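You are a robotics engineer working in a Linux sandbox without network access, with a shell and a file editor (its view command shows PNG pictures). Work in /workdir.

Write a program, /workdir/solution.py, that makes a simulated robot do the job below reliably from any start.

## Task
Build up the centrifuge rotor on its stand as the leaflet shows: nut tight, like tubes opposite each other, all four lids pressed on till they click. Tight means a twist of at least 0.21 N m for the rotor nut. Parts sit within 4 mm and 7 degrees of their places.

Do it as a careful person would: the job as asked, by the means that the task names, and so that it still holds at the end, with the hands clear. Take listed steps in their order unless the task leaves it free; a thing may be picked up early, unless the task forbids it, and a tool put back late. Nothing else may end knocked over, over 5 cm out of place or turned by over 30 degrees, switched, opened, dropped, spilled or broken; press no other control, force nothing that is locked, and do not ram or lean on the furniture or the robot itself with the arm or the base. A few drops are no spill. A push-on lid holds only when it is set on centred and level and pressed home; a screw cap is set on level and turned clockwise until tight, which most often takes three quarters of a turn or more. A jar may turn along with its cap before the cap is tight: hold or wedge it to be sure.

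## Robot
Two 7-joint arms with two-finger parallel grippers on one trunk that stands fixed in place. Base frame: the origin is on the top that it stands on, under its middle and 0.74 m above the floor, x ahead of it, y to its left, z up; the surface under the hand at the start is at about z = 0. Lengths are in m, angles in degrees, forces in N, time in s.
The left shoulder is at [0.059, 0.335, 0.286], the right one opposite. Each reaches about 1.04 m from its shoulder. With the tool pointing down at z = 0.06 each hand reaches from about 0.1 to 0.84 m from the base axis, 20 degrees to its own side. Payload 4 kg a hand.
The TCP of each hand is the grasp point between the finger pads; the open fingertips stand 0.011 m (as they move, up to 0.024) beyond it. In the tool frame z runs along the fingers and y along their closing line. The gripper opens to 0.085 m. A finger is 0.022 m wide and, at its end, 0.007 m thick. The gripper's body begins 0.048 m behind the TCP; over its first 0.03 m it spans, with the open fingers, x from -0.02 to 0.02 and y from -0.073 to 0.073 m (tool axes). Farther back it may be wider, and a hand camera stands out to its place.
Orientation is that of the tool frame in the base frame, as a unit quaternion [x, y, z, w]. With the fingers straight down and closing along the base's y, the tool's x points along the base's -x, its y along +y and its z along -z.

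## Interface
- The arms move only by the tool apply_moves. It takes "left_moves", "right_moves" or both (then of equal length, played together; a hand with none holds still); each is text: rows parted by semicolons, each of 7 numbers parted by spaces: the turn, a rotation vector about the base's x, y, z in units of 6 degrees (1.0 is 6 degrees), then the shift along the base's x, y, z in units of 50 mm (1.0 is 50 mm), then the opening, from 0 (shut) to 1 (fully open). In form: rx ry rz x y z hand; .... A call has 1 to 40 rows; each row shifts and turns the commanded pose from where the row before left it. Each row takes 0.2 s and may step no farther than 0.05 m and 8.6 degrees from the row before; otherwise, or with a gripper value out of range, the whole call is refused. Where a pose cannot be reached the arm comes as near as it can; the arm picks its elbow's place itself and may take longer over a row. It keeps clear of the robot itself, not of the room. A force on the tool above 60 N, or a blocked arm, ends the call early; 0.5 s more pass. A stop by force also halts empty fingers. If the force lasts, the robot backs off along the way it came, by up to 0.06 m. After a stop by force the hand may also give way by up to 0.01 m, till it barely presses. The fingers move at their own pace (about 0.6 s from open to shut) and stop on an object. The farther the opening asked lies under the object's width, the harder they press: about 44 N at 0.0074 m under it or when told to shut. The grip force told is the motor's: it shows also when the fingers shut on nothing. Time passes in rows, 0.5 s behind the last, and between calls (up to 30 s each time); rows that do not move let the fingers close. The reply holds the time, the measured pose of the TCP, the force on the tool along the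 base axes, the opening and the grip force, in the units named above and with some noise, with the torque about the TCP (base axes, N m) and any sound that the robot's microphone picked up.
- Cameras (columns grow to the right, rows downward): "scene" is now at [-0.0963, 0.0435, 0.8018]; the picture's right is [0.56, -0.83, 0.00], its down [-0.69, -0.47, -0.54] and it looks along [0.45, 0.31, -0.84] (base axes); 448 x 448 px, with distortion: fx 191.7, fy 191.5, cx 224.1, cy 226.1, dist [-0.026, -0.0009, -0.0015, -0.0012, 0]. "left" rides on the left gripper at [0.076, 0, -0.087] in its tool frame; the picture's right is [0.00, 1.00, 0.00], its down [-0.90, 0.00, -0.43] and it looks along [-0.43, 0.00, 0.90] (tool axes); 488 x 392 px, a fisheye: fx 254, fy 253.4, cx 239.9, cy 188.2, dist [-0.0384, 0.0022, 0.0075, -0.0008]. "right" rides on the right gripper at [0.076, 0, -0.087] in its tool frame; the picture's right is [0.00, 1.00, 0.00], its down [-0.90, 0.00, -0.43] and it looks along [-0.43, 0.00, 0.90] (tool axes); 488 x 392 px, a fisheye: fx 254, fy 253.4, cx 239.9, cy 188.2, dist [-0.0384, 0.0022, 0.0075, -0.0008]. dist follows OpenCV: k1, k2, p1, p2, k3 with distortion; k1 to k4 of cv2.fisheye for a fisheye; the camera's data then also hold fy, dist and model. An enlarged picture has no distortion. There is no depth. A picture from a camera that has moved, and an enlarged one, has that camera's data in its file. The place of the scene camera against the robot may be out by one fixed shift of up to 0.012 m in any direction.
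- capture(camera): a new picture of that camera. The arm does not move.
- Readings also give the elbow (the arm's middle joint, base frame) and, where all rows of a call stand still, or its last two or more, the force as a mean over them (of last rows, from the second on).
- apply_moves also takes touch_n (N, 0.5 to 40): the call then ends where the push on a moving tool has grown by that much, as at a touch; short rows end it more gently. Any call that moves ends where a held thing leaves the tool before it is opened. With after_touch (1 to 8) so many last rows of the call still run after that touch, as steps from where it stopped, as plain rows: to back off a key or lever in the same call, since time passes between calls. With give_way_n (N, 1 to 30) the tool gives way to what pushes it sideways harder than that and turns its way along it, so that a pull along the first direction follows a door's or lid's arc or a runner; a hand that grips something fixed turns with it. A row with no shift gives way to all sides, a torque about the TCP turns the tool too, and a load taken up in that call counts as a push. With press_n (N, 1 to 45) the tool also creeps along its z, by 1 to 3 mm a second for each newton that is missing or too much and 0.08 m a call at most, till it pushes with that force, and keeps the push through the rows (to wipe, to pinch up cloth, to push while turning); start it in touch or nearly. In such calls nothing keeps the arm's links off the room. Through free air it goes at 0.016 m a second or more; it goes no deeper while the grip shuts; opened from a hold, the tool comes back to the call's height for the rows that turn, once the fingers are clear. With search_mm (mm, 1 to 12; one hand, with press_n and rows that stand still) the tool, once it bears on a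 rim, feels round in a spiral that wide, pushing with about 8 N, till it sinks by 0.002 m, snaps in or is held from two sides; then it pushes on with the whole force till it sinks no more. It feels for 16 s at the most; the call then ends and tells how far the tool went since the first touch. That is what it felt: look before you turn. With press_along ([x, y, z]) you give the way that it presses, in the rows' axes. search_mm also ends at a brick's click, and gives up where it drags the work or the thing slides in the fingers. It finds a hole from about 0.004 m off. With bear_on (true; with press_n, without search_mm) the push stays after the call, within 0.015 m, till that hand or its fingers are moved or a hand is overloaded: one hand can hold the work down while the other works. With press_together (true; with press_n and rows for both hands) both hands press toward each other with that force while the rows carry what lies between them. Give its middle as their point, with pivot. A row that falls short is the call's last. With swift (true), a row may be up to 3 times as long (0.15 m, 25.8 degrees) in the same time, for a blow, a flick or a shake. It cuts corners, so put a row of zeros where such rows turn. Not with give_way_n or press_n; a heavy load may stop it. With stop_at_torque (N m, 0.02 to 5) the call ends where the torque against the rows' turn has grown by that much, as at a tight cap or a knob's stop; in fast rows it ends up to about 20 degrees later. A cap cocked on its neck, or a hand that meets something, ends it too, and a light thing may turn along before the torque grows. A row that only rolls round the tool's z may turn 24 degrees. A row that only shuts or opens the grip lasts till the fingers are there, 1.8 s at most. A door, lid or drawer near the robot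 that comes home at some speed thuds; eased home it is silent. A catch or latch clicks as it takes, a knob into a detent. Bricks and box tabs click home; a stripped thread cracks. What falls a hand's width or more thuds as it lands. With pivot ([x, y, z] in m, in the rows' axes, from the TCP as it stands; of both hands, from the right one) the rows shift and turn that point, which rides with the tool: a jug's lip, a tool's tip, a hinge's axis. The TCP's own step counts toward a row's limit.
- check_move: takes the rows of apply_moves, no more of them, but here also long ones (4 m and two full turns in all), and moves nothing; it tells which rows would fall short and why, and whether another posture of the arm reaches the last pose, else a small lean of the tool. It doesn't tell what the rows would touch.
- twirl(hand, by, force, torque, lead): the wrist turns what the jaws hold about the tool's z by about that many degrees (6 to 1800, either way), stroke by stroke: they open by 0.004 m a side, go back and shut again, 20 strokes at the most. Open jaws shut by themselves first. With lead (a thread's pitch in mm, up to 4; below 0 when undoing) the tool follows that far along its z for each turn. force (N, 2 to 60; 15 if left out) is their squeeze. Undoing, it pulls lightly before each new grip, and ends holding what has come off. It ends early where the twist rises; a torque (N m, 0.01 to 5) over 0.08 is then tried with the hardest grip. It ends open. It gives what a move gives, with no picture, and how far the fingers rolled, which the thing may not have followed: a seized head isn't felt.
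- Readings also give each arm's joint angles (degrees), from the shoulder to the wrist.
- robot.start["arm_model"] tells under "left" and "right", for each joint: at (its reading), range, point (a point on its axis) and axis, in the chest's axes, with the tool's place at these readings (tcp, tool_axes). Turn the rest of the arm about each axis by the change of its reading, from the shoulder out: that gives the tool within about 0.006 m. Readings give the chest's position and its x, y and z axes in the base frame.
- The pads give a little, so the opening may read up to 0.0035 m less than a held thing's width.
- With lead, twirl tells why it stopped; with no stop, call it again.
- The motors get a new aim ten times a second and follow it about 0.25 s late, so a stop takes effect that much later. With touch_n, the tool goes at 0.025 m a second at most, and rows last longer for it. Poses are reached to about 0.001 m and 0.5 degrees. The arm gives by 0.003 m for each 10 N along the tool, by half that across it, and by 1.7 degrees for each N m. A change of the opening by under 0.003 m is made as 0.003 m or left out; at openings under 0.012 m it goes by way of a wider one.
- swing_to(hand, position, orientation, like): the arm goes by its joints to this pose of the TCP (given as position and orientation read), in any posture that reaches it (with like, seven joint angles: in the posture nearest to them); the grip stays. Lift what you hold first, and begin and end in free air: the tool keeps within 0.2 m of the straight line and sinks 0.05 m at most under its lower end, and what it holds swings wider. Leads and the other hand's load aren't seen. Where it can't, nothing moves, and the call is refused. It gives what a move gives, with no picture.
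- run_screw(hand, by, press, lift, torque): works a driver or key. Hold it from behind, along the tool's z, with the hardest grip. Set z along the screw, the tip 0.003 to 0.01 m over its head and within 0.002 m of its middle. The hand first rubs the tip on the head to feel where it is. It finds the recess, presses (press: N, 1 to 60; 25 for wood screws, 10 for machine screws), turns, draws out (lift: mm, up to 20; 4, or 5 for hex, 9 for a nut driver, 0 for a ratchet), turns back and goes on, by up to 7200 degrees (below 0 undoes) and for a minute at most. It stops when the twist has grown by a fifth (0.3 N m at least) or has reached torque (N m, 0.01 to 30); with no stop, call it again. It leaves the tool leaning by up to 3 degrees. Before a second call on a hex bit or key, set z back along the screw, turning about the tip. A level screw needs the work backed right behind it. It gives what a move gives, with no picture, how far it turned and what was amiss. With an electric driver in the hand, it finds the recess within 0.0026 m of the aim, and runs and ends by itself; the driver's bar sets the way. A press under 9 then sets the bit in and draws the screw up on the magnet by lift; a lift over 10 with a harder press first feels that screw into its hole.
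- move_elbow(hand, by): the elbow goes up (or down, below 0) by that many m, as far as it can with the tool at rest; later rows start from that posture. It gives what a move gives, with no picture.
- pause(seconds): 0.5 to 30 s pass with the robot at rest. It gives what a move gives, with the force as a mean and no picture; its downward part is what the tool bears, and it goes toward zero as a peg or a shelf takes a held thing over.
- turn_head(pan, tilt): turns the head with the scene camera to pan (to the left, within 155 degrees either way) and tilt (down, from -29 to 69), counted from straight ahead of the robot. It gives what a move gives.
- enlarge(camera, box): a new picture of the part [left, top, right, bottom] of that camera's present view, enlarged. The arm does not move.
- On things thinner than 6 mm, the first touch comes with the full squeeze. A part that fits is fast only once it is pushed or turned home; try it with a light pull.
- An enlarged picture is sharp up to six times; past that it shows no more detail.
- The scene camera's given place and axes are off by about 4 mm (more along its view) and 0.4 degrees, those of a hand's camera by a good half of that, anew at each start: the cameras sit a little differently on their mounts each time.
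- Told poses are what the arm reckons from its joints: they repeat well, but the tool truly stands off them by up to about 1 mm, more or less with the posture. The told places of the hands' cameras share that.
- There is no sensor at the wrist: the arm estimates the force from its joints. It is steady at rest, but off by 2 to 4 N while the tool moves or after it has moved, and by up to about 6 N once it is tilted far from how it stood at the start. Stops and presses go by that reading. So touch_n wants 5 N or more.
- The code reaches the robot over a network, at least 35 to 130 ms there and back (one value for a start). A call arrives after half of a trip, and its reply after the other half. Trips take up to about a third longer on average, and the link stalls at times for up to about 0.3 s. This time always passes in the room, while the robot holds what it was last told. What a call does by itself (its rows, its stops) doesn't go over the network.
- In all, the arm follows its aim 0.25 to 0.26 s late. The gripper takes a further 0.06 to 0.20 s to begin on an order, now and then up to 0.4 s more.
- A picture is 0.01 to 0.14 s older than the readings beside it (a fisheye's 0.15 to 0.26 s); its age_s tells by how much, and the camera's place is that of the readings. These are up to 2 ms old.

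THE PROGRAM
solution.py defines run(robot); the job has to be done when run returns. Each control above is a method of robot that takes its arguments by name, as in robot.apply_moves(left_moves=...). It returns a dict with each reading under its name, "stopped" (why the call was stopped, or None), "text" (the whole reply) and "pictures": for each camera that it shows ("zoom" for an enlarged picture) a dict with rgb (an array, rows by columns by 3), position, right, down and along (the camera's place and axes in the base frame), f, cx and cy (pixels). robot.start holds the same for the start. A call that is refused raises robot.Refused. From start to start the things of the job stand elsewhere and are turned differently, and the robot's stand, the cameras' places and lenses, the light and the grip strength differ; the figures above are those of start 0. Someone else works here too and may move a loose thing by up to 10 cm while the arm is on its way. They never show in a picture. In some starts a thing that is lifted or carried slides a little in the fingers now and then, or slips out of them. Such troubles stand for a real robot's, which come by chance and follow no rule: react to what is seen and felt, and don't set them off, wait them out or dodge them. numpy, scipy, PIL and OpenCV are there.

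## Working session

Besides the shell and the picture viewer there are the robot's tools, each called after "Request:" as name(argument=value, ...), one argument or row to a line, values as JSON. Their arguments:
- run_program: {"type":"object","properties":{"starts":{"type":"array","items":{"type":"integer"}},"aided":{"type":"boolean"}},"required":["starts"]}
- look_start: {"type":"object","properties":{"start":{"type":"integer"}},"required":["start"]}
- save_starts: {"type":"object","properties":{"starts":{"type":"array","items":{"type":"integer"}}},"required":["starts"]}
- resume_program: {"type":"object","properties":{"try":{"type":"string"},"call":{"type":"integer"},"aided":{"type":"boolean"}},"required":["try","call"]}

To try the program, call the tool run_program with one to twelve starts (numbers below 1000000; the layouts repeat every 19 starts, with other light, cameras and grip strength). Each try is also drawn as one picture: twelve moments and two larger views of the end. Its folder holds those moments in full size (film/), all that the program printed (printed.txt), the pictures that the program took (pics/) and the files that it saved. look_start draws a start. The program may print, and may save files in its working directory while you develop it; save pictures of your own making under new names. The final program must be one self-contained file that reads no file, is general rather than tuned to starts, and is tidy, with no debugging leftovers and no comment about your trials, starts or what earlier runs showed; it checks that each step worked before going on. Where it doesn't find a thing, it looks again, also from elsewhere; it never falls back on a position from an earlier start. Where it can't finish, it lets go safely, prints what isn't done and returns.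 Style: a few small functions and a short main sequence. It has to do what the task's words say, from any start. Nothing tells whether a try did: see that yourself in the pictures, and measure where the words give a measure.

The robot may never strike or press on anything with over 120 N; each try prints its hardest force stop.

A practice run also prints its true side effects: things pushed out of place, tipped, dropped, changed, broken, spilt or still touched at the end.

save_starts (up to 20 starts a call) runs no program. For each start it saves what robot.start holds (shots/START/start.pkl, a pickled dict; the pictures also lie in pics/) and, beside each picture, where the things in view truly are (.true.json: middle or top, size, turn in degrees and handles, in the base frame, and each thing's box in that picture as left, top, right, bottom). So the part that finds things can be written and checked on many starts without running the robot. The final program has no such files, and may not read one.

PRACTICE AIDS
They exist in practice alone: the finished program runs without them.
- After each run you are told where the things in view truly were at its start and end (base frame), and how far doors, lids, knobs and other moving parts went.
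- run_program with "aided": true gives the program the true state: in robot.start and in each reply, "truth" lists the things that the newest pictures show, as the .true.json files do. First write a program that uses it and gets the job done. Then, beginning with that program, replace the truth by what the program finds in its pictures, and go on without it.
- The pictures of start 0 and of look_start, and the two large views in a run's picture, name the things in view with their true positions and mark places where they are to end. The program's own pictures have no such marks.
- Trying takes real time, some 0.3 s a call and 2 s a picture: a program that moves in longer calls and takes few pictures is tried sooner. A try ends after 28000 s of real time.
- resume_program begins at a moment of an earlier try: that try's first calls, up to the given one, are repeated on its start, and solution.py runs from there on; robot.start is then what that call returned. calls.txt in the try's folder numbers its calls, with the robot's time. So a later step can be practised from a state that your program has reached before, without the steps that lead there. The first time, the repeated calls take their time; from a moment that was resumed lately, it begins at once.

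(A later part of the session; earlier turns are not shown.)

```bash
cd /workdir && ls && wc -l src/*.py && cat build.sh
```

```text
__pycache__
all.txt
build.sh
colstat.py
corr0.npy
dev.py
dev_hand.py
dev_log.py
dims.py
dims2.py
dims3.py
ed.py
exp2.py
exp_survey.py
explib.py
lay.py
meas.py
mock.py
mont.py
o1.txt
o2.txt
old_f_job.txt
p1.py
pics
pm.py
runs
seg.py
shots
show.py
solution.py
src
src_v1
src_v2
st1.py
start0
stock_014_start39.pkl
stock_014_start44.pkl
stock_014_start46.pkl
stock_014_start50.pkl
stock_018_start51.pkl
stock_018_start54.pkl
stock_025_start57.pkl
stock_025_start58.pkl
stock_025_start59.pkl
stock_025_start60.pkl
stock_025_start61.pkl
stock_025_start62.pkl
stock_025_start63.pkl
stock_025_start64.pkl
t10.py
t11.py
t12.py
t13.py
t14.py
t15.py
t16.py
t17.py
t18.py
t19.py
t2.py
t20.py
t21.py
t3.py
t4.py
t5.py
t6.py
t7.py
t8.py
t9.py
t_det.py
tubeprof.py
vf.py
x_drop.py
x_exam.py
x_search.py
x_slip.py
  144 src/a_kin.py
  121 src/b_parts.py
   82 src/c_pic.py
  193 src/d_find.py
  182 src/e_arm.py
  203 src/f_look.py
  460 src/g_job.py
 1385 total
#!/bin/bash
cd /workdir
if [ "$1" = final ]; then cat src/*.py > solution.py; else cat src/*.py dev_log.py $2 > solution.py; fi
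python -m py_compile solution.py
```

```bash
cd /workdir && cat src/a_kin.py src/b_parts.py
```

```text
import re
from contextlib import suppress

import cv2
import numpy as np
from scipy.optimize import least_squares
from scipy.spatial.transform import Rotation

UP = np.array([0.0, 0.0, 1.0])

# ---------------------------------------------------------------- geometry


def unit(v):
    return v / np.maximum(np.linalg.norm(v, axis=-1, keepdims=True), 1e-12)


def wrap(angle, period=360):
    return (angle + period / 2) % period - period / 2


def heading(yaw):
    a = np.radians(yaw)
    return np.stack([np.cos(a), np.sin(a), 0 * a], -1)


def bearing(v):
    return np.degrees(np.arctan2(v[..., 1], v[..., 0]))


def flat(v):
    return np.linalg.norm(np.asarray(v)[..., :2], axis=-1)


def turn(axis, angle):
    """Rotation matrices about "y" or "z" by any array of angles in degrees."""
    a = np.radians(angle)
    c, s, o, i = np.cos(a), np.sin(a), 0 * a, 0 * a + 1
    m = [c, -s, o, s, c, o, o, o, i] if axis == "z" else [c, o, s, o, i, o, -s, o, c]
    return np.stack(m, -1).reshape(np.shape(a) + (3, 3))


def tool_axes(yaw, pitch):
    """Jaws level, camera on the side of yaw, fingers leaning that way by pitch."""
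    return turn("z", yaw) @ turn("y", -pitch) @ np.diag([1.0, -1.0, -1.0])


def pose(position, axes=np.eye(3)):
    position, axes = np.asarray(position, float), np.asarray(axes, float)
    m = np.zeros(np.broadcast_shapes(position.shape[:-1], axes.shape[:-2]) + (4, 4))
    m[..., :3, :3], m[..., :3, 3], m[..., 3, 3] = axes, position, 1
    return m


def nudge(v):
    """The pose made of a shift and a rotation vector in degrees."""
    return pose(v[..., :3], Rotation.from_rotvec(v[..., 3:], degrees=True).as_matrix())


def shifted(frame, by):
    return pose(frame[..., :3, 3] + by, frame[..., :3, :3])


def place(frame, points):
    return points @ np.swapaxes(frame[..., :3, :3], -1, -2) + frame[..., None, :3, 3]


def rotation_between(a, b):
    return Rotation.from_matrix(b[:3, :3] @ a[:3, :3].T).as_rotvec(degrees=True)


def between(start, end, count):
    """Poses along the straight way from start to end."""
    share = np.linspace(0, 1, count)[:, None]
    turned = Rotation.from_rotvec(share * rotation_between(start, end), degrees=True).as_matrix()
    return pose(start[:3, 3] + share * (end - start)[:3, 3], turned @ start[:3, :3])


def lean(frame):
    return np.degrees(np.arccos(np.clip(frame[..., 2, 2], -1, 1)))


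# ---------------------------------------------------------------- the arm

UPPER_ARM, FOREARM, WRIST_TO_TCP = 0.4208, 0.3143, 0.3095
SHOULDER = {"left": np.array([0.06, 0.33, 0.2858]), "right": np.array([0.06, -0.33, 0.2858])}
JOINT_SIGN = {"left": np.array([-1, 1, 1, 1, 1, 1, 1]), "right": np.array([1, 1, -1, 1, -1, 1, -1])}
JOINT_LOW = np.array([-170, -120, -170, 16, -165, -112, -168])
JOINT_HIGH = np.array([170, 120, 170, 141, 165, 112, 168])


def forward(side, joints):
    """Tool pose, elbow and wrist at these joint angles."""
    q = np.moveaxis(joints * JOINT_SIGN[side], -1, 0)
    upper = turn("z", q[0]) @ turn("y", q[1]) @ turn("z", q[2])
    fore = upper @ turn("y", q[3])
    axes = fore @ turn("z", q[4]) @ turn("y", q[5]) @ turn("z", q[6] + 180)
    elbow = SHOULDER[side] + UPPER_ARM * upper[..., 2]
    wrist = elbow + FOREARM * fore[..., 2]
    return pose(wrist + WRIST_TO_TCP * axes[..., 2], axes), elbow, wrist


def euler_zyz(m, sign=1):
    a = np.arctan2(sign * m[..., 1, 2], sign * m[..., 0, 2])
    b = sign * np.arccos(np.clip(m[..., 2, 2], -1, 1))
    c = np.arctan2(sign * m[..., 2, 1], -sign * m[..., 2, 0])
    return np.degrees([a, b, c])


def inverse(side, tool, swivel, flip):
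    """Joint angles with the elbow swivelled from its highest place and the wrist bent either way."""
    reach = tool[..., :3, 3] - WRIST_TO_TCP * tool[..., :3, 2] - SHOULDER[side]
    d = np.linalg.norm(reach, axis=-1, keepdims=True)
    bend = np.arccos(np.clip((d**2 - UPPER_ARM**2 - FOREARM**2) / (2 * UPPER_ARM * FOREARM), -0.999, 0.999))
    rise = np.arctan2(FOREARM * np.sin(bend), UPPER_ARM + FOREARM * np.cos(bend))
    ahead = reach / d
    across = unit(np.cross(UP, ahead))
    out = np.cos(np.radians(swivel)) * np.cross(ahead, across) + np.sin(np.radians(swivel)) * across
    z = np.cos(rise) * ahead + np.sin(rise) * out
    x = np.sin(rise) * ahead - np.cos(rise) * out
    upper = np.stack([x, np.cross(z, x), z], -1)
    elbow = np.degrees(bend[..., 0])
    wrist = np.swapaxes(upper @ turn("y", elbow), -1, -2) @ tool[..., :3, :3] @ turn("z", 180.0)
    shoulder = euler_zyz(upper, np.where(upper[..., 2, 0] < 0, 1, -1))
    return np.stack([*shoulder, elbow, *euler_zyz(wrist, flip)], -1) * JOINT_SIGN[side]


def postures(side, paths):
    """For each path of tool poses, the easiest joint angles along it and their cost (inf: none)."""
    options, costs = [], []
    for swivel in (0, -15, 15, -30, 30, -45, 45):
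        for flip in (1, -1):
            q = inverse(side, paths, swivel, flip)
            room = np.minimum(q - JOINT_LOW, JOINT_HIGH - q)
            cost = (np.clip(1 - room / 20, 0, 1) ** 2).sum(-1) + (q[..., 4] / 120) ** 2
            cost += 2 * np.clip(1 - abs(q[..., 5]) / 25, 0, 1) + 0.3 * (q[..., 6] / 180) ** 2
            cost = np.where(room.min(-1) < 0, np.inf, cost).max(-1) + (swivel / 45) ** 2
            travel = abs(np.diff(q, axis=-2)).max((-1, -2), initial=0)
            options.append(q)
            costs.append(np.where(travel > 60, np.inf, cost))
    best = np.argmin(costs, 0)
    index = np.arange(len(paths))
    return np.array(options)[best, index], np.array(costs)[best, index]

# ---------------------------------------------------------------- the parts


def circle(radius, height, count=72):
    """Points and tangents of a ring."""
    out = heading(np.arange(count) * 360 / count)
    return out * radius + UP * height, np.cross(UP, out)


def segment(start, end, count):
    return np.linspace(start, end, count + 2)[1:-1], np.tile(unit(end - start), (count, 1))


def joined(pieces):
    return [np.concatenate(arrays) for arrays in zip(*pieces)]


def outline(corners, height, fold):
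    """Edges through corners (mm, anticlockwise), mirrored about x and repeated fold times round z."""
    half = np.c_[corners, np.full(len(corners), height)] / 1000
    ends = [(a, b) for line in (half, half[::-1] * [1, -1, 1]) for a, b in zip(line, line[1:])]
    points, tangents = joined(segment(a, b, 3 + int(flat(b - a) / 0.004)) for a, b in ends)
    return joined((points @ axes.T, tangents @ axes.T) for axes in turn("z", np.arange(fold) * 360 / fold))


class Kind:
    """A sort of part, in mm from the middle of its foot: rings (radius, height) and straight edges.

    rim is the edge that tells it from above, grip the lowest height for the fingertips, and width its width there.
    """

    def __init__(self, name, count, colour, outside, inside=(), lines=None, fold=0, rim=None, grip=0, width=0):
        self.name, self.count, self.colour, self.lines, self.fold = name, count, colour, lines, fold
        self.outside, self.inside = np.array(outside) / 1000, np.reshape(inside, (-1, 2)) / 1000
        self.height, self.grip, self.width = self.outside[-1, 1], grip / 1000, width / 1000
        self.mouth = 2 * self.inside[self.inside[:, 1] == self.height, 0].sum()
        self.rim = circle(*np.array(rim) / 1000) if rim else lines
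        self.ends = np.eye(4), pose(self.height * UP, turn("y", 180.0))
        self.radius = max(self.outside[:, 0].max(), flat(lines[0]).max() if lines else 0)

    def hull(self, margin=0.0):
        heights = np.linspace(-margin / 2, self.height + margin / 2, 3)
        return joined(circle(self.radius + margin, height, 24) for height in heights)[0]

    def resting(self, spot, tilt, yaw):
        """The frame of such a part on the top, with its middle over spot and its axis tilted toward yaw."""
        axes = turn("z", yaw) @ turn("y", tilt)
        middle = (self.width * flat(axes[:, 2]) + self.height * abs(axes[2, 2])) / 2
        return pose(spot * [1, 1, 0] + middle * UP - self.height / 2 * axes[:, 2], axes)

    def hides(self, points, eye, wall, sign):
        ray = points[:, None] + unit(eye - points)[:, None] * np.geomspace(0.0005, 0.25, 44)[:, None]
        depth = sign * (np.interp(ray[..., 2], wall[:, 1], wall[:, 0]) - flat(ray))
        return ((depth > 1e-4) & (ray[..., 2] > 0) & (ray[..., 2] < self.height)).any(1)

    def edges(self, frame, eye):
        """Points and tangents, in the part's own frame, of the edges that show from the eye."""
        eye = place(np.linalg.inv(frame), eye[None])[0]
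        outer = [circle(*ring) for ring in self.outside] + ([self.lines] if self.lines else [])
        for low, high in zip(self.outside, self.outside[1:]):
            if high[1] - low[1] > 0.008 and flat(eye) > 1.2 * low[0]:
                for side in heading(bearing(eye) + np.degrees(np.arccos(low[0] / flat(eye))) * np.array([-1, 1])):
                    ends = [side * radius + UP * height for radius, height in (low, high)]
                    outer.append(segment(*ends, int((high[1] - low[1]) / 0.003)))
        mouth = abs(self.inside[:, 1] - self.height * (eye[2] > 0)) < 0.0015
        inner = [circle(*ring) for ring in self.inside if mouth.any()]
        shown = []
        for pieces, wall, sign in ((outer, self.outside, 1), (inner, self.inside, -1)):
            for points, tangents in pieces:
                seen = ~self.hides(points, eye, wall, sign)
                shown.append((points[seen], tangents[seen]))
        return joined(shown)


FORKS = outline([(17, 4), (48.9, 36.4), (86.9, 36.4), (86.9, 45.9), (51.9, 51.9)], 15.9, 4)
LUGS = outline([(34.2, 0), (34.2, 9.35), (25.5, 9.35)], 65.7, 2)
SLEEVE = [(21.5, 0.5), (21.55, 87.5), (21, 88)]

STAND = Kind("stand", 1, "white", [(110.5, 11.5), (17.15, 11.6), (17.15, 60.6), (8, 60.7), (8, 90), (5, 94),
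                                   (5, 111), (4.04, 112)], rim=(110.5, 11.5))
RACK = Kind("rack", 1, "white", [(56, 40)], lines=outline([(56, 0), (56, 56)], 40, 4), fold=4)
YOKE = Kind("yoke", 1, "dark", [(19.85, 16), (19.85, 34)], [(8.46, 34)], FORKS, 4, grip=18, width=40)
NUT = Kind("nut", 1, 5, [(16, 1), (16, 17.6), (15.45, 18)], [(5.55, 1), (5.8, 18)],
           rim=(16, 18), grip=2.5, width=32)
BUCKET = Kind("bucket", 4, 220, [(27, 1), (27.05, 71.5), (24.9, 72.5), (24.9, 79.3), (24.3, 80)],
              [(22.2, 4), (22.2, 78.7), (23.4, 80)], LUGS, 2, rim=(25, 79), grip=54, width=54)
NARROW_ADAPTER = Kind("narrow adapter", 2, 136, SLEEVE, [(8.56, 86), (10.6, 88)], rim=(21.5, 88), grip=66, width=43)
WIDE_ADAPTER = Kind("wide adapter", 2, 50, SLEEVE, [(15.07, 86), (17.1, 88)], rim=(21.5, 88), grip=66, width=43)
NARROW_TUBE = Kind("narrow tube", 2, 272, [(8, 22), (8, 103.2), (10.5, 103.3), (10.45, 113.7), (9.5, 115)],
                   rim=(10.5, 119), grip=92, width=21)
WIDE_TUBE = Kind("wide tube", 2, 24, [(14.5, 1), (14.5, 102.9), (16.9, 103), (16.9, 113.8), (16, 115)],
                 rim=(17, 116), grip=92, width=34)
LID = Kind("lid", 4, "white", [(28.1, 0), (28.1, 6.4), (28.05, 55.4), (28.05, 57.8), (26.05, 60)],
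           [(25.2, 0), (25.2, 57)], rim=(28, 59), grip=30, width=56)
KINDS = [STAND, RACK, YOKE, NUT, BUCKET, NARROW_ADAPTER, WIDE_ADAPTER, NARROW_TUBE, WIDE_TUBE, LID]


class Part:
    def __init__(self, kind, frame, score=0.0):
        self.kind, self.frame, self.score = kind, frame, score

    @property
    def foot(self):
        return self.frame[:3, 3]

    @property
    def middle(self):
        return self.at(self.kind.height / 2)

    @property
    def upright(self):
        return lean(self.frame) < 12

    def at(self, height):
        return self.foot + height * self.frame[:3, 2]

    def hides(self, points, eye):
        local = place(np.linalg.inv(self.frame), np.r_[points, [eye]])
        return self.kind.hides(local[:-1], local[-1], self.kind.outside, 1)
```

```bash
cd /workdir && cat src/c_pic.py src/d_find.py
```

```text
# ---------------------------------------------------------------- pictures


class Picture:
    def __init__(self, data, correction=np.eye(4)):
        self.data, self.rgb, self.screens = data, data["rgb"], []
        axes = np.stack([data["right"], data["down"], data["along"]], -1)
        self.told = pose(data["position"], Rotation.from_matrix(axes).as_matrix())
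        self.camera = self.told @ correction

    @property
    def eye(self):
        return self.camera[:3, 3]

    def project(self, points):
        data, p = self.data, (points - self.eye) @ self.camera[:3, :3]
        xy = p[..., :2] / np.maximum(p[..., 2:], 1e-3)
        if data.get("model") == "fisheye":
            angle = np.arctan(flat(xy))[..., None]
            xy = unit(xy) * angle * np.polyval([*data["dist"][3::-1], 1], angle**2)
        elif "dist" in data:
            k1, k2, p1, p2, k3 = data["dist"]
            r2 = np.minimum(flat(xy)[..., None] ** 2, 4)
            xy = xy * (np.polyval([k3, k2, k1, 1], r2) + 2 * (xy @ [p2, p1])[..., None]) + r2 * [p2, p1]
        return xy * [data["f"], data.get("fy", data["f"])] + [data["cx"], data["cy"]]

    def shows(self, pixels, margin=3):
        return ((pixels > margin) & (pixels < np.array(self.rgb.shape[1::-1]) - 1 - margin)).all(-1)

    def edges(self, kind, frame):
        """The edges of a part that neither it nor the parts in screens hide."""
        points, tangents = kind.edges(frame, self.eye)
        hidden = np.zeros(len(points), bool)
        for screen in self.screens:
            hidden |= screen.hides(place(frame, points), self.eye)
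        keep = ~hidden | (hidden.mean() > 0.9)
        return points[keep], tangents[keep]

    def strength(self, gradients, frames, edges):
        """How clearly the edges of a part show at each of the frames, point by point."""
        pixels = self.project(place(frames, edges[0]))
        along = self.project(place(frames, edges[0] + 1e-4 * edges[1])) - pixels
        return edge_strength(gradients, pixels, unit(along))

    def gradients(self, blur):
        smooth = cv2.GaussianBlur(np.sqrt(self.rgb.astype(np.float32) + 4) * 16, (0, 0), blur)
        return [cv2.Sobel(smooth, -1, *order, scale=blur / 8) for order in ((1, 0), (0, 1))]


def sample(image, pixels):
    grid = pixels.reshape(len(pixels), -1, 2).astype(np.float32)
    return cv2.remap(image, grid, None, cv2.INTER_LINEAR).reshape(pixels.shape[:-1] + image.shape[2:])


def edge_strength(gradients, pixels, directions):
    """How clearly an edge runs through each pixel in its direction, from 0 to 1."""
    gx, gy = (sample(g, pixels) for g in gradients)
    across = np.linalg.norm(gx * directions[..., 1:] - gy * directions[..., :1], axis=-1)
    along = np.linalg.norm(gx * directions[..., :1] + gy * directions[..., 1:], axis=-1)
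    return across**2 / ((across + 2 * along + 4) * (across + along + 1))


def edge_matches(picture, gradients, frame, edges, reach):
    """The model's edge points, their normals, and the nearest picture edge on each with its weight."""
    points, tangents = edges
    pixels = picture.project(place(frame, points))
    directions = unit(picture.project(place(frame, points + 1e-4 * tangents)) - pixels)
    normals = directions[:, ::-1] * [1, -1]
    steps = np.arange(-2 * reach, 2 * reach + 0.1, 0.5)
    strength = edge_strength(gradients, pixels[:, None] + steps[:, None] * normals[:, None], directions[:, None])
    before, middle, after = strength[:, :-2], strength[:, 1:-1], strength[:, 2:]
    merit = middle * (middle >= before) * (middle > after) * np.exp(-0.5 * (steps[1:-1] / reach) ** 2)
    best = np.arange(len(points)), merit.argmax(1)
    bow = np.minimum(before[best] - 2 * middle[best] + after[best], -1e-6)
    offset = steps[1:-1][best[1]] + np.clip(0.25 * (before[best] - after[best]) / bow, -0.25, 0.25)
    return points, normals, pixels + offset[:, None] * normals, merit[best] * picture.shows(pixels)


def misfit(picture, frame, matches):
    points, normals, found, _ = matches
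    return ((picture.project(place(frame, points)) - found) * normals).sum(-1)



# ---------------------------------------------------------------- finding parts

CELL = 0.0025


def top_grey(rgb):
    """The colour that the pale top has in a picture."""
    pixels = rgb[::4, ::4].reshape(-1, 3).astype(float)
    pixels, grey = pixels[(pixels.min(1) > 60) & (pixels.max(1) < 250)], np.ones(3)
    for tolerance in (0.35, 0.2, 0.1):
        tint = np.ptp(pixels / grey, axis=1) / (pixels / grey).max(1)
        grey = np.median(pixels[tint <= max(tolerance, np.percentile(tint, 10))], 0)
    return grey.astype(np.float32)


def likeness(image, colour):
    """How well each pixel of an image, scaled by the top's grey, fits a hue in degrees, "white" or "dark"."""
    hue, tint, light = cv2.split(cv2.cvtColor(image, cv2.COLOR_RGB2HSV))
    if colour in ("white", "dark"):
        shade = np.interp(light, *(([0.8, 1.15], [0, 1]) if colour == "white" else ([0.6, 0.85], [1, 0])))
        return shade * np.interp(tint, [0.2, 0.35], [1, 0])
    return np.interp(abs(wrap(hue - colour)), [9, 18], [1, 0]) * np.interp(tint, [0.1, 0.28], [0, 1])


def plan_grid(middle, reach):
    steps = np.arange(-reach, reach, CELL)
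    return np.stack([*np.meshgrid(middle[0] + steps, middle[1] + steps), np.zeros((len(steps),) * 2)], -1)


def stencil(points, weights, size):
    image = np.zeros((2 * size + 1, 2 * size + 1), np.float32)
    cells = np.round(points[:, :2] / CELL).astype(int) + size
    np.add.at(image, (cells[:, 1], cells[:, 0]), weights / len(points))
    return image


def rim_scores(picture, image, kind, grid, yaws):
    """For each yaw and each place of the grid, how well the kind's rim and colour show there."""
    points, tangents = kind.rim
    pixels = picture.project(grid + UP * points[0, 2])
    plan = sample(image, pixels)
    gx, gy = (cv2.Sobel(cv2.GaussianBlur(plan, (0, 0), 0.7), -1, *order, scale=1 / 8) for order in ((1, 0), (0, 1)))
    energy = (gx**2 + gy**2).sum(-1) + 0.04**2
    slant = ((gy**2 - gx**2).sum(-1) / energy, -2 * (gx * gy).sum(-1) / energy)
    colour = likeness(plan, kind.colour).astype(np.float32)
    size = int(flat(points).max() / CELL) + 2
    for axes in turn("z", yaws):
        spots, along = points @ axes.T, tangents @ axes.T
        weights = along[:, 0] ** 2 - along[:, 1] ** 2, 2 * along[:, 0] * along[:, 1]
        edge = sum(cv2.filter2D(field, -1, stencil(spots, w, size)) for field, w in zip(slant, weights))
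        near, deep = (cv2.filter2D(colour, -1, stencil(spots + d * np.cross(UP, along), 1, size)) for d in (0.004, 0.008))
        yield cv2.GaussianBlur(np.maximum(edge, 0) ** 2 * np.minimum(near, deep), (0, 0), 0.6)


def detect(pictures, kinds, middle, reach):
    """Upright parts within reach of the middle, the clearest of each kind first."""
    grid = plan_grid(middle, reach + 0.12)
    within = abs(grid - middle)[..., :2].max(-1) <= reach
    images, found = [picture.rgb / top_grey(picture.rgb) for picture in pictures], []
    for kind in kinds:
        yaws = np.arange(0.0, 90, 4.5) if kind.fold == 4 else np.zeros(1)
        best = second = 0
        for picture, image in zip(pictures, images):
            scores = np.array(list(rim_scores(picture, image, kind, grid, yaws))) * within
            best, second = np.maximum(best, scores), np.maximum(second, np.minimum(best, scores))
        scores = best if len(pictures) == 1 else (best + 2 * second) / 3
        for _ in range(kind.count + 2):
            peak = np.unravel_index(scores.argmax(), scores.shape)
            found.append(Part(kind, pose(grid[peak[1:]], turn("z", yaws[peak[0]])), scores[peak]))
            scores[:, flat(grid - grid[peak[1:]]) < kind.radius + 0.01] = 0
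    return found


def changes(pictures, earlier, known, grid):
    """Places where something shows that is no known part and was not in the earlier pictures, the clearest first."""
    plans, spots = [], []
    for now, then in zip(pictures, earlier):
        new, old = (cv2.GaussianBlur(np.log(p.rgb.astype(np.float32) + 20), (0, 0), 0.8) for p in (now, then))
        new -= np.median(new - old)
        beyond = np.maximum(new - cv2.dilate(old, None, iterations=3), cv2.erode(old, None, iterations=3) - new)
        contrast = cv2.morphologyEx(new, cv2.MORPH_GRADIENT, None, iterations=2)
        fresh = np.clip(np.minimum(beyond.max(-1) / 0.06, contrast.max(-1) / 0.1) - 0.8, 0, 1)
        for part in known:
            pixels = now.project(place(part.frame, part.kind.hull(0.006)))
            cv2.fillConvexPoly(fresh, cv2.convexHull(pixels.astype(np.int32)), 0)
        plans.append(cv2.GaussianBlur(sample(fresh, now.project(grid + 0.02 * UP)), (0, 0), 10))
    scores = np.sort(plans, 0)[-3:-1].mean(0)
    while scores.max() > 0.04 and len(spots) < 12:
        spots.append(grid[np.unravel_index(scores.argmax(), scores.shape)])
        scores[flat(grid - spots[-1]) < 0.06] = 0
    return spots


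def pixel_size(picture, point):
    return np.linalg.norm(point - picture.eye) / picture.data["f"]


def search(pictures, kind, frame, pivot, slack):
    """The best of ever finer grids of poses round frame, up to slack along and about the pivot's axes."""
    local = np.linalg.inv(pivot) @ frame
    points = place(local, kind.edges(frame, pictures[0].eye)[0])
    lever = np.r_[1, 1, 1, np.radians([np.linalg.norm(np.cross(axis, points), axis=1).mean() for axis in np.eye(3)])]
    finest = 1.5 * min(pixel_size(picture, frame[:3, 3]) for picture in pictures)
    best, span = np.zeros(6), slack * lever
    while span.max() > finest:
        step = next(s for s in finest * 1.15 ** np.arange(60) if np.prod(2 * np.round(span / s) + 1) < 3000)
        ranges = [np.arange(-n, n + 1) * step for n in np.round(span / step)]
        tries = best + np.stack(np.meshgrid(*ranges), -1).reshape(-1, 6) / lever
        frames, scores = pivot @ nudge(tries) @ local, 0
        for picture in pictures:
            points, tangents = picture.edges(kind, pivot @ nudge(best) @ local)
            every = len(points) * len(tries) // 500000 + 1
            gradients = picture.gradients(max(1.0, 0.6 * step / pixel_size(picture, frame[:3, 3])))
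            scores = scores + picture.strength(gradients, frames, (points[::every], tangents[::every])).mean(1)
        best = tries[scores.argmax()]
        span = np.minimum(span, min(2.5 * step, 0.7 * span.max())) * (step > finest)
    return best


def fit(pictures, kind, frame, slack, pivot=None):
    """The part whose edges fit the pictures best, up to slack (mm, degrees) from frame in the pivot's axes."""
    pivot = frame if pivot is None else pivot
    local, slack = np.linalg.inv(pivot) @ frame, np.array(slack) / [1000, 1000, 1000, 1, 1, 1]
    gradients = [picture.gradients(1.2) for picture in pictures]

    def placed(share):
        return pivot @ nudge(share * slack) @ local

    def errors(share, matches):
        return np.concatenate([2 * share] + [misfit(p, placed(share), m) * m[3] for p, m in zip(pictures, matches)])

    def refined(offset):
        share = offset / np.maximum(slack, 1e-9) * (slack > 0)
        edges = [picture.edges(kind, placed(share)) for picture in pictures]
        for reach in (3, 2, 1.5):
            matches = [edge_matches(p, g, placed(share), e, reach) for p, g, e in zip(pictures, gradients, edges)]
            share = least_squares(errors, share, loss="cauchy", f_scale=0.5, xtol=1e-3, args=[matches]).x
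        return Part(kind, placed(share), np.mean([match[3].mean() for match in matches]))

    found = search(pictures, kind, frame, pivot, slack)
    sight = np.r_[unit(place(frame, kind.height * UP[None])[0] - pictures[0].eye) @ pivot[:3, :3], 0, 0, 0]
    depths = np.arange(-0.006, 0.007, 0.003) if slack[2] else [0]
    part = max(map(refined, [0 * found] + [found + depth * sight for depth in depths]), key=lambda part: part.score)
    return turned_to_lugs(pictures, part) if kind is BUCKET and slack[5] and part.upright else part


def turned_to_lugs(pictures, bucket):
    """The bucket turned to where its lugs show clearly, if they do."""
    frames, scores = bucket.frame @ pose(np.zeros(3), turn("z", np.arange(-90.0, 90, 0.5))), 0
    for picture in pictures:
        shown = np.array([~bucket.hides(points, picture.eye) for points in place(frames, LUGS[0])])
        scores = scores + (picture.strength(picture.gradients(1.2), frames, LUGS) * shown).sum(1) / (shown.sum(1) + 5)
    return Part(BUCKET, frames[scores.argmax()], bucket.score) if scores.max() > 0.25 * len(pictures) else bucket


def fit_fallen(pictures, kind, frame, slack):
    """Like fit, with the slack along the top and upward, and for tilting and turning about the part's middle."""
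    return fit(pictures, kind, frame, slack, pose(Part(kind, frame).middle, turn("z", bearing(frame[:3, 1]) - 90)))


def has_colour(picture, grey, part):
    ring = place(part.frame, circle(0.4 * part.kind.width, part.kind.height - 0.005)[0])
    colours = sample(picture.rgb / grey, picture.project(ring)[None])
    if part.kind.colour == "white":
        colours *= 1.2 / (colours.max(-1, keepdims=True) + 0.01)
    return likeness(colours, part.kind.colour).mean() > 0.4


def ways_to_rest(picture, kind, spot):
    """Standing, upside down, leaning or lying near the spot: how each fits a picture from above."""
    slack = 10 + 350 * kind.height
    for tilt in (0.0, 180.0):
        yield fit_fallen([picture], kind, kind.resting(spot, tilt, 0.0), [slack, slack, 0, 0, 0, 45 * bool(kind.fold)])
    for tilt in (30.0, 60.0, 90.0):
        for yaw in np.arange(0.0, 360, 45):
            yield fit_fallen([picture], kind, kind.resting(spot, tilt, yaw), [slack, slack, 0, 0, 0, 24])


def hollowness(pictures, part):
    """How much the end that should be open looks so, from -1 to 1; a lid's tells only when it faces the camera."""
    kind = part.kind
    end, least = (0.0, 0.5) if kind is LID else (kind.height, 0.1)
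    disc = place(part.frame, joined(circle(share * kind.width, end, 24) for share in np.linspace(0.05, 0.42, 6))[0])
    facing = [p for p in pictures if unit(p.eye - disc[0]) @ unit(part.at(end) - part.middle) > least]
    spreads = [np.log(sample(cv2.blur(p.rgb, (3, 3)), p.project(disc)[None]).sum(-1) + 30.0).std() for p in facing]
    return min(np.mean(spreads) / 0.09 - 1, 1) if spreads and len(kind.inside) else 0


def right_way_round(pictures, part):
    ways = [fit_fallen(pictures, part.kind, part.frame @ end, [2, 2, 2, 0, 2, 2]) for end in part.kind.ends]
    return max(ways, key=lambda way: way.score + 0.2 * hollowness(pictures, way))
```

```bash
cd /workdir && cat src/e_arm.py src/f_look.py
```

```text
# ---------------------------------------------------------------- the robot

OPEN = 0.085


class Trouble(Exception):
    """A step did not work out."""


class Refusal(Trouble):
    """The robot refused a call and did not move."""


class Arm:
    def __init__(self, robot, side):
        self.robot, self.side, self.reply = robot, side, robot.start
        self.opening, self.clicks = OPEN, 0
        self.wide = Picture(robot.start["pictures"][side])
        self.mount, self.correction = np.linalg.inv(self.tool) @ self.wide.told, np.eye(4)

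    def read(self, name):
        return np.array(self.reply[f"{self.side}_{name}"])

    @property
    def tool(self):
        return pose(self.read("position"), Rotation.from_quat(self.read("orientation")).as_matrix())

    def call(self, control, **arguments):
        try:
            self.reply = {**self.reply, **getattr(self.robot, control)(**arguments)}
        except self.robot.Refused as refusal:
            raise Refusal(f"{control} was refused: {refusal}") from refusal
        self.clicks += bool(re.search("heard:.*(snap|click)", self.reply["text"]))
        return self.reply

    def rows(self, rows, **options):
        text = ";".join(" ".join(f"{value:.5f}" for value in [*row, self.opening / OPEN]) for row in rows)
        return self.call("apply_moves", **{f"{self.side}_moves": text}, **options)["stopped"]

    def move(self, *goals, **options):
        """Goes straight from goal to goal and tells why it stopped, if it did."""
        rows = []
        for start, goal in zip([self.tool, *goals], goals):
            shift, twist = (goal - start)[:3, 3], rotation_between(start, goal)
            count = int(max(np.linalg.norm(shift) / 0.025, np.linalg.norm(twist) / 6)) + 1
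            rows += [np.r_[twist / 6, shift / 0.05] / count] * count
        return self.rows(rows + [np.zeros(6)], **options)

    def arrive(self, goal):
        if np.linalg.norm((goal - self.tool)[:3, 3]) > 0.006 or np.linalg.norm(rotation_between(self.tool, goal)) > 3:
            raise Trouble(f"the hand fell short ({self.reply['stopped']})")

    def go(self, goal):
        self.move(goal)
        self.arrive(goal)

    def swing(self, goal, joints=None):
        """Goes by the joints; where that is refused, by way of a high pose with the fingers down."""
        joints = postures(self.side, goal[None, None])[0][0, 0] if joints is None else joints
        try:
            self.swing_directly(goal, joints)
        except Refusal:
            midway = ((self.tool + goal)[:3, 3] / 2 - SHOULDER[self.side]) * [1, 1, 0]
            high = pose(SHOULDER[self.side] + 0.42 * unit(unit(midway) + [0.5, 0, 0]) + 0.1 * UP, tool_axes(0.0, 0.0))
            via = np.r_[inverse(self.side, high, 0, 1)[:6], (self.read("joint angles")[6] + joints[6]) / 2]
            self.swing_directly(forward(self.side, via)[0], via)
            self.swing_directly(goal, joints)

    def swing_directly(self, goal, joints):
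        orientation = Rotation.from_matrix(goal[:3, :3]).as_quat()
        self.call("swing_to", hand=self.side, position=goal[:3, 3].tolist(), orientation=orientation.tolist(),
                  like=joints.tolist())
        self.arrive(goal)

    def grip(self, opening):
        self.opening = float(np.clip(opening, 0, OPEN))
        self.rows([np.zeros(6)])

    def capture(self):
        self.wide = Picture(self.call("capture", camera=self.side)["pictures"][self.side], self.correction)
        return self.wide

    def close_up(self, kind, frame, margin=0.012):
        """An enlarged picture of a part that is expected at frame."""
        self.wide.camera = self.tool @ self.mount @ self.correction
        pixels, size = self.wide.project(place(frame, kind.hull(margin))), np.array(self.wide.rgb.shape[1::-1])
        side = np.clip(np.ptp(pixels, axis=0).max(), 82, 300)
        corner = np.clip((pixels.min(0) + pixels.max(0) - side) / 2, 0, size - side)
        box = [int(value) for value in (*corner, *corner + side)]
        return Picture(self.call("enlarge", camera=self.side, box=box)["pictures"]["zoom"], self.correction)


# ---------------------------------------------------------------- choosing poses

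TRAVEL_HEIGHT, LIFT, OVER_ROTOR, JAW_PLAY, ABOVE_LUGS = 0.31, 0.14, 0.17, 0.012, 0.013
PAD = 0.0105  # from the TCP to the middle of what the fingers cover when they hold something
YAWS, PITCHES = np.meshgrid(np.arange(0.0, 360, 10), np.arange(-20.0, 71, 5), indexing="ij")
ROBOT = [Part(Kind("mast", 0, None, [(50, 800)]), pose([-0.01, 0, 0])),
         *[Part(Kind("shoulder", 0, None, [(52, 400)]), pose(point * [1, 1, 0])) for point in SHOULDER.values()]]


def hand_spheres(opening):
    """Centres in the tool frame and radii of spheres that fill the gripper, its camera and the wrist."""
    h = opening * 500
    finger = [(6, h + 3, 16, 6), (6, h + 4, 4, 6), (5, h + 6, -8, 8), (4, h + 12, -19, 11), (0, h + 20, -30, 12),
              (8, h + 5, -34, 12), (0, h / 2 + 42, -52, 13), (0, 56, -74, 15), (0, 22, -68, 22)]
    spheres = [(a * x, b * y, z, r) for x, y, z, r in finger for a in (1, -1) for b in (1, -1)]
    spheres += [(0, 0, -105, 42), (0, 0, -145, 45), (0, 0, -195, 50), (0, 0, -250, 55), (76, 0, -102, 28)]
    spheres = np.unique(spheres, axis=0) / 1000
    return spheres[:, :3], spheres[:, 3]


def gaps(centres, radii, obstacles):
    """The least gap between any of each set of spheres and the obstacles."""
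    least = np.full(len(centres), 1.0)
    for part in obstacles:
        kind, local = part.kind, place(np.linalg.inv(part.frame), centres)
        square = kind.fold == 4
        out = abs(local[..., :2]).max(-1) - kind.lines[0][:, 0].max() if square else flat(local) - kind.radius
        solids = [(out, 0.012), (flat(local) - 0.017, kind.height)] if kind is STAND else [(out, kind.height)]
        for out, height in solids:
            over = abs(local[..., 2] - height / 2) - height / 2
            least = np.minimum(least, (np.hypot(np.maximum(out, 0), np.maximum(over, 0)) - radii).min(-1))
    return least


def path_costs(side, paths, opening, obstacles):
    """The first joint angles of each path of tool poses, and how awkward or tight the path is."""
    joints, costs = postures(side, paths)
    centres, radii = hand_spheres(opening)
    _, elbow, wrist = forward(side, joints[:, -1])
    forearm = np.linspace(wrist, (elbow + wrist) / 2, 3, axis=1)
    centres, radii = np.concatenate([place(paths[:, -1], centres), forearm], 1), np.r_[radii, [0.06] * 3]
    gap, (hand, sizes) = gaps(centres, radii, [*obstacles, *ROBOT]), hand_spheres(OPEN)
    for tools in np.swapaxes(paths, 0, 1)[:-1]:
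        gap = np.minimum(gap, gaps(place(tools, hand), sizes, ROBOT))
    blocked = (gap < 0.001) | ((centres[..., 2] - radii).min(1) < -0.001)
    return joints[:, 0], np.where(blocked, np.inf, costs + 6 * np.clip(1 - gap / 0.02, 0, 1) ** 2)


def top_grips(kind):
    """Tool poses that hold a part near its top, in its own frame, for each of YAWS and PITCHES."""
    axes = tool_axes(YAWS, PITCHES)
    height = kind.grip + 0.011 * (abs(axes[..., 2, 2]) + abs(axes[..., 2, 0]))
    height += ABOVE_LUGS * (kind is BUCKET) * (abs(wrap(YAWS, 180)) > 30)
    return pose(height[..., None] * UP - PAD * axes[..., 2], axes)


def raised(tool, height):
    return shifted(tool, np.maximum(height - tool[..., 2:3, 3], 0) * UP)


def pick_paths(grasp):
    """The poses on the way to a grasp: at travel height, over the part, and round it."""
    hover = shifted(grasp, LIFT * UP)
    back = np.clip(TRAVEL_HEIGHT - hover[..., 2:3, 3], 0, 0.15) * hover[..., :3, 2]
    return np.stack([raised(shifted(hover, -back), TRAVEL_HEIGHT), hover, grasp], -3)


def seat_paths(seat, goal):
    """The poses on the way to a seat: at travel height, where the seat shows past the held part, over it, and home."""
    over = shifted(goal, (OVER_ROTOR - seat[2, 3]) * UP)
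    back = np.interp(goal[..., 2:3, 0], [0.3, 0.9], [0.06, 0.14]) * unit(goal[..., :3, 0] * [1, 1, 0])
    look = shifted(over, -back)
    return np.stack([raised(look, TRAVEL_HEIGHT), look, over, goal], -3)


def view_pose(side, point, yaw, slant=0.0):
    """An easy tool pose from which the point shows clear of the fingers, looking down and by slant toward yaw."""
    axes = tool_axes(YAWS, PITCHES).reshape(-1, 3, 3)
    sight = axes @ unit(np.array([-0.27, 0, 0.96]))
    tools = pose(point - 0.44 * sight - axes @ [0.076, 0, -0.087], axes)
    costs = path_costs(side, tools[:, None], OPEN, [])[1] + 100 * np.maximum(TRAVEL_HEIGHT - tools[:, 2, 3], 0)
    if slant:
        costs += (flat(sight - slant * heading(yaw)) / 0.12) ** 2
    else:
        costs += (flat(sight) / 0.3) ** 2 + (wrap(YAWS.ravel() - yaw) / 40) ** 2
    if costs.min() == np.inf:
        raise Trouble("a place is out of sight")
    return tools[costs.argmin()]


# ---------------------------------------------------------------- looking over the bench

CLEAR_FIT, FAINT_FIT, SLOT_RADIUS, REACH = 0.24, 0.17, 0.078, 0.56
CAMERA_DOUBT = np.array([0.004, 0.004, 0.004, 0.3, 0.3, 0.3])
# For each kind: the height of its foot when it is home, and where it first meets the rotor.
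HOME = {YOKE: (0.061, 0.112), NUT: (0.104, 0.112), BUCKET: (0.013, 0.075), LID: (0.0865, 0.093),
        NARROW_ADAPTER: (0.017, 0.093), WIDE_ADAPTER: (0.017, 0.093),
        NARROW_TUBE: (0.021, 0.105), WIDE_TUBE: (0.021, 0.105)}
TUBES = {NARROW_TUBE: NARROW_ADAPTER, WIDE_TUBE: WIDE_ADAPTER}


class Bench:
    """What is known of the stand, the parts fitted to it, the loose parts round it and the one in the hand."""

    def __init__(self, arm):
        self.arm, self.stand, self.fitted, self.loose = arm, None, {}, []
        self.taken, self.held, self.aim = None, None, None
        self.middle = SHOULDER[arm.side] * [1, 0.8, 0] + [0.47, 0, 0]
        self.first_views, self.places, self.grey = [], [], None
        self.trying, self.failed = np.eye(4), []

    def obstacles(self, *but):
        return [part for part in [self.stand, *self.loose, *self.fitted.values()] if part not in but]

    def forget(self, part):
        self.loose = [other for other in self.loose if other is not part]

    def beneath(self, slot):
        return [self.stand] + [part for (kind, at), part in self.fitted.items() if at == slot or kind is YOKE]

    def missing(self):
        known = [part.kind for part in self.obstacles() if part]
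        return [kind for kind in KINDS if known.count(kind) < kind.count and kind is not RACK]

    def seat(self, kind, slot):
        """Where the foot of a part belongs."""
        frame = self.fitted.get((YOKE, None), self.stand).frame
        if slot is not None:
            frame = frame @ pose(SLOT_RADIUS * heading(90.0 * slot), turn("z", 90.0 * slot + 90))
        return shifted(frame, (HOME[kind][0] - frame[2, 3]) * UP)


def close_up(bench, part, margin=0.012):
    """An enlarged picture of the part, with the parts that may hide some of it."""
    picture = bench.arm.close_up(part.kind, part.frame, margin)
    carried = [Part(bench.taken.kind, bench.arm.tool @ bench.held)] if bench.taken else []
    near = [other for other in bench.obstacles(part, bench.stand) if flat(other.foot - part.foot) < 0.09]
    picture.screens = near + carried
    return picture


def measure(bench, part, slack):
    """The part fitted anew to a close-up, or None where it does not show."""
    seen = fit([close_up(bench, part)], part.kind, part.frame, slack, None if part.upright else pose(part.middle))
    return seen if seen.score > (CLEAR_FIT if part.upright else FAINT_FIT) else None


def follow_stand(bench, found, pictures):
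    """Takes over where the stand is now, with all that is fitted to it."""
    stand, yoke = next((part for part in found if part.kind is STAND), None), bench.fitted.get((YOKE, None))
    if not stand or stand.score < 0.2 or (yoke and flat(stand.foot - bench.stand.foot) < 0.006):
        return
    if yoke:
        nearest = min(pictures, key=lambda picture: flat(picture.eye - stand.foot))
        seen = fit([nearest], YOKE, shifted(yoke.frame, stand.foot - bench.stand.foot), [4, 4, 0, 0, 0, 45])
        change = seen.frame @ np.linalg.inv(yoke.frame)
        for part in bench.fitted.values():
            part.frame = change @ part.frame
    bench.stand = stand


def view(arm, point, yaw, slant=0.0):
    arm.swing(view_pose(arm.side, point, yaw, slant))
    arm.call("pause", seconds=0.5)


def take_stock(bench, pictures):
    found = [part for part in detect(pictures, KINDS, bench.middle, REACH) if part.score > 0.2]
    follow_stand(bench, found, pictures)
    bench.loose = []
    for kind in KINDS[1:] if bench.stand else []:
        wanted = kind.count - sum(part.kind is kind for part in bench.fitted.values())
        parts = [part for part in found if part.kind is kind and flat(part.foot - bench.stand.foot) > STAND.radius]
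        bench.loose += parts[:wanted]


def examine(bench, spot):
    """Looks from above and from three sides for a missing part near the spot, however it rests; gives it or None."""
    def likely(parts):
        known = bench.obstacles(bench.stand)
        parts = [part for part in parts if has_colour(pictures[0], bench.grey, part) and part.middle[2] > 0.004]
        parts = [part for part in parts if part.kind in TUBES or gaps(part.middle[None, None], 0, known)[0] > 0.005]
        return sorted(parts, key=lambda part: 0.06 * (part.kind is LID) - part.score)

    view(bench.arm, spot, 0.0)
    pictures = [close_up(bench, Part(STAND, pose(spot)), 0.0)]
    guesses = [part for kind in bench.missing() for part in likely(ways_to_rest(pictures[0], kind, spot))[:4]]
    for yaw in (0.0, 120.0, 240.0) if guesses else ():
        view(bench.arm, spot, yaw, 0.45)
        pictures.append(close_up(bench, Part(STAND, pose(spot)), 0.0))
    for part in likely(fit_fallen(pictures, part.kind, part.frame, [6, 6, 14, 0, 16, 10]) for part in guesses)[:1]:
        seen = right_way_round(pictures, part)
        if seen.score > CLEAR_FIT + 0.06 * (seen.kind is LID):
            return seen


def find_strays(bench, pictures, known):
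    """Keeps the known parts that still stand where they stood, and examines what is new till none is missing."""
    def stays(part, others):
        return any(other.kind is part.kind and flat(other.middle - part.middle) < 0.008 for other in others)

    moved = [part for part in bench.loose if not stays(part, known)]
    bench.loose = [part for part in known if stays(part, bench.loose)] + [part for part in moved if part.kind is RACK]
    tried, grid = [], plan_grid(bench.middle, REACH)
    while bench.missing() and len(tried) < 8:
        spots = [part.foot for part in moved if part.kind in bench.missing() and part.score > 0.5]
        spots += changes(pictures, bench.first_views, bench.obstacles(bench.stand), grid)
        spots = [spot for spot in spots if all(flat(spot - other) > 0.025 for other in tried)]
        if not spots:
            return
        tried.append(spots[0])
        with suppress(Trouble):
            bench.loose += filter(None, [examine(bench, spots[0])])


def survey(bench):
    """Looks over the top in front of the arm, and again from other sides while parts are missing."""
    arm, pictures = bench.arm, []
    outward = np.sign(SHOULDER[arm.side][1])
    spots = [(x, y) for y, order in ((-0.18, 1), (0.12, -1)) for x in (0.14, 0.36, 0.58, 0.8)[::order]]
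    arm.grip(OPEN)
    for yaw, offset in ((0, 0), (70, 0.08), (-70, -0.08)):
        for x, y in spots:
            view(arm, SHOULDER[arm.side] * [1, 1, 0] + [x + offset, y * outward, 0], yaw)
            pictures.append(arm.capture())
        known = bench.loose
        take_stock(bench, pictures)
        if bench.first_views:
            find_strays(bench, pictures, known)
        if not bench.stand or not bench.missing():
            break
    return pictures


def calibrate(arm, part):
    """Finds how the hand camera truly sits, from one part seen at two heights and from opposite sides."""
    kind, views = part.kind, []
    for yaw in bearing(part.foot - SHOULDER[arm.side]) + np.array([-90.0, 90]):
        for back, height in ((0.12, 0.32), (0, 0.19), (0, 0.32)):
            goal = pose(part.foot - back * heading(yaw) + height * UP, tool_axes(yaw, 0.0))
            arm.swing(goal) if back else arm.go(goal)
            arm.call("pause", seconds=0.5)
            picture = arm.close_up(kind, part.frame, 0.018)
            seen = fit([picture], kind, part.frame, [14, 14, 6, 0, 0, 0])
            if seen.score < CLEAR_FIT:
                withdraw(arm)
                raise Trouble(f"the {kind.name} is not where it was")
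            edges = kind.edges(seen.frame, picture.eye)
            views.append((picture, edge_matches(picture, picture.gradients(1.2), seen.frame, edges, 1.5)))

    def errors(guess):
        frame, misfits = shifted(part.frame, np.r_[guess[6:], 0] / 1000), []
        for picture, matches in views:
            picture.camera = picture.told @ nudge(guess[:6] * CAMERA_DOUBT)
            misfits.append(misfit(picture, frame, matches) * matches[3] * pixel_size(picture, part.foot) / 0.001)
        return np.concatenate([guess[:6], *misfits])

    result = least_squares(errors, least_squares(errors, np.zeros(8)).x, loss="soft_l1", f_scale=0.5)
    if np.median(abs(result.fun)) > 0.2:
        raise Trouble("the views of one part do not agree")
    arm.correction = nudge(result.x[:6] * CAMERA_DOUBT)


def withdraw(arm):
    """Lifts the hand straight out of the parts, then up and back to travel height."""
    path = pick_paths(arm.tool)
    if arm.tool[2, 3] < TRAVEL_HEIGHT - 0.01:
        arm.move(path[1] if path[1, 2, 3] < TRAVEL_HEIGHT else raised(arm.tool, TRAVEL_HEIGHT))
    if arm.tool[2, 3] < TRAVEL_HEIGHT - 0.01:
        arm.move(path[0])


def find_bench(arm, idle):
    """Parks the idle arm and finds the parts before the other; None where the stand is not there."""
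    idle.swing(pose(SHOULDER[idle.side] * [1, 1.3, 0] + [0.3, 0, 0.45], tool_axes(0.0, 0.0)))
    withdraw(arm)
    bench = Bench(arm)
    for attempt in range(3):
        pictures = survey(bench)
        marks = [part for part in bench.loose if part.kind in (BUCKET, WIDE_ADAPTER, NARROW_ADAPTER)]
        if len(marks) <= attempt:
            return None
        try:
            calibrate(arm, sorted(marks, key=lambda part: abs(flat(part.foot - SHOULDER[arm.side]) - 0.44))[attempt])
            take_stock(bench, [Picture(picture.data, arm.correction) for picture in pictures])
            break
        except Trouble as trouble:
            print(f"Camera check: {trouble}")
    bench.first_views, bench.places = pictures, [part.foot for part in bench.loose if part.kind not in (RACK, *TUBES)]
    bench.grey = np.median([top_grey(picture.rgb) for picture in pictures], 0)
    return bench
```

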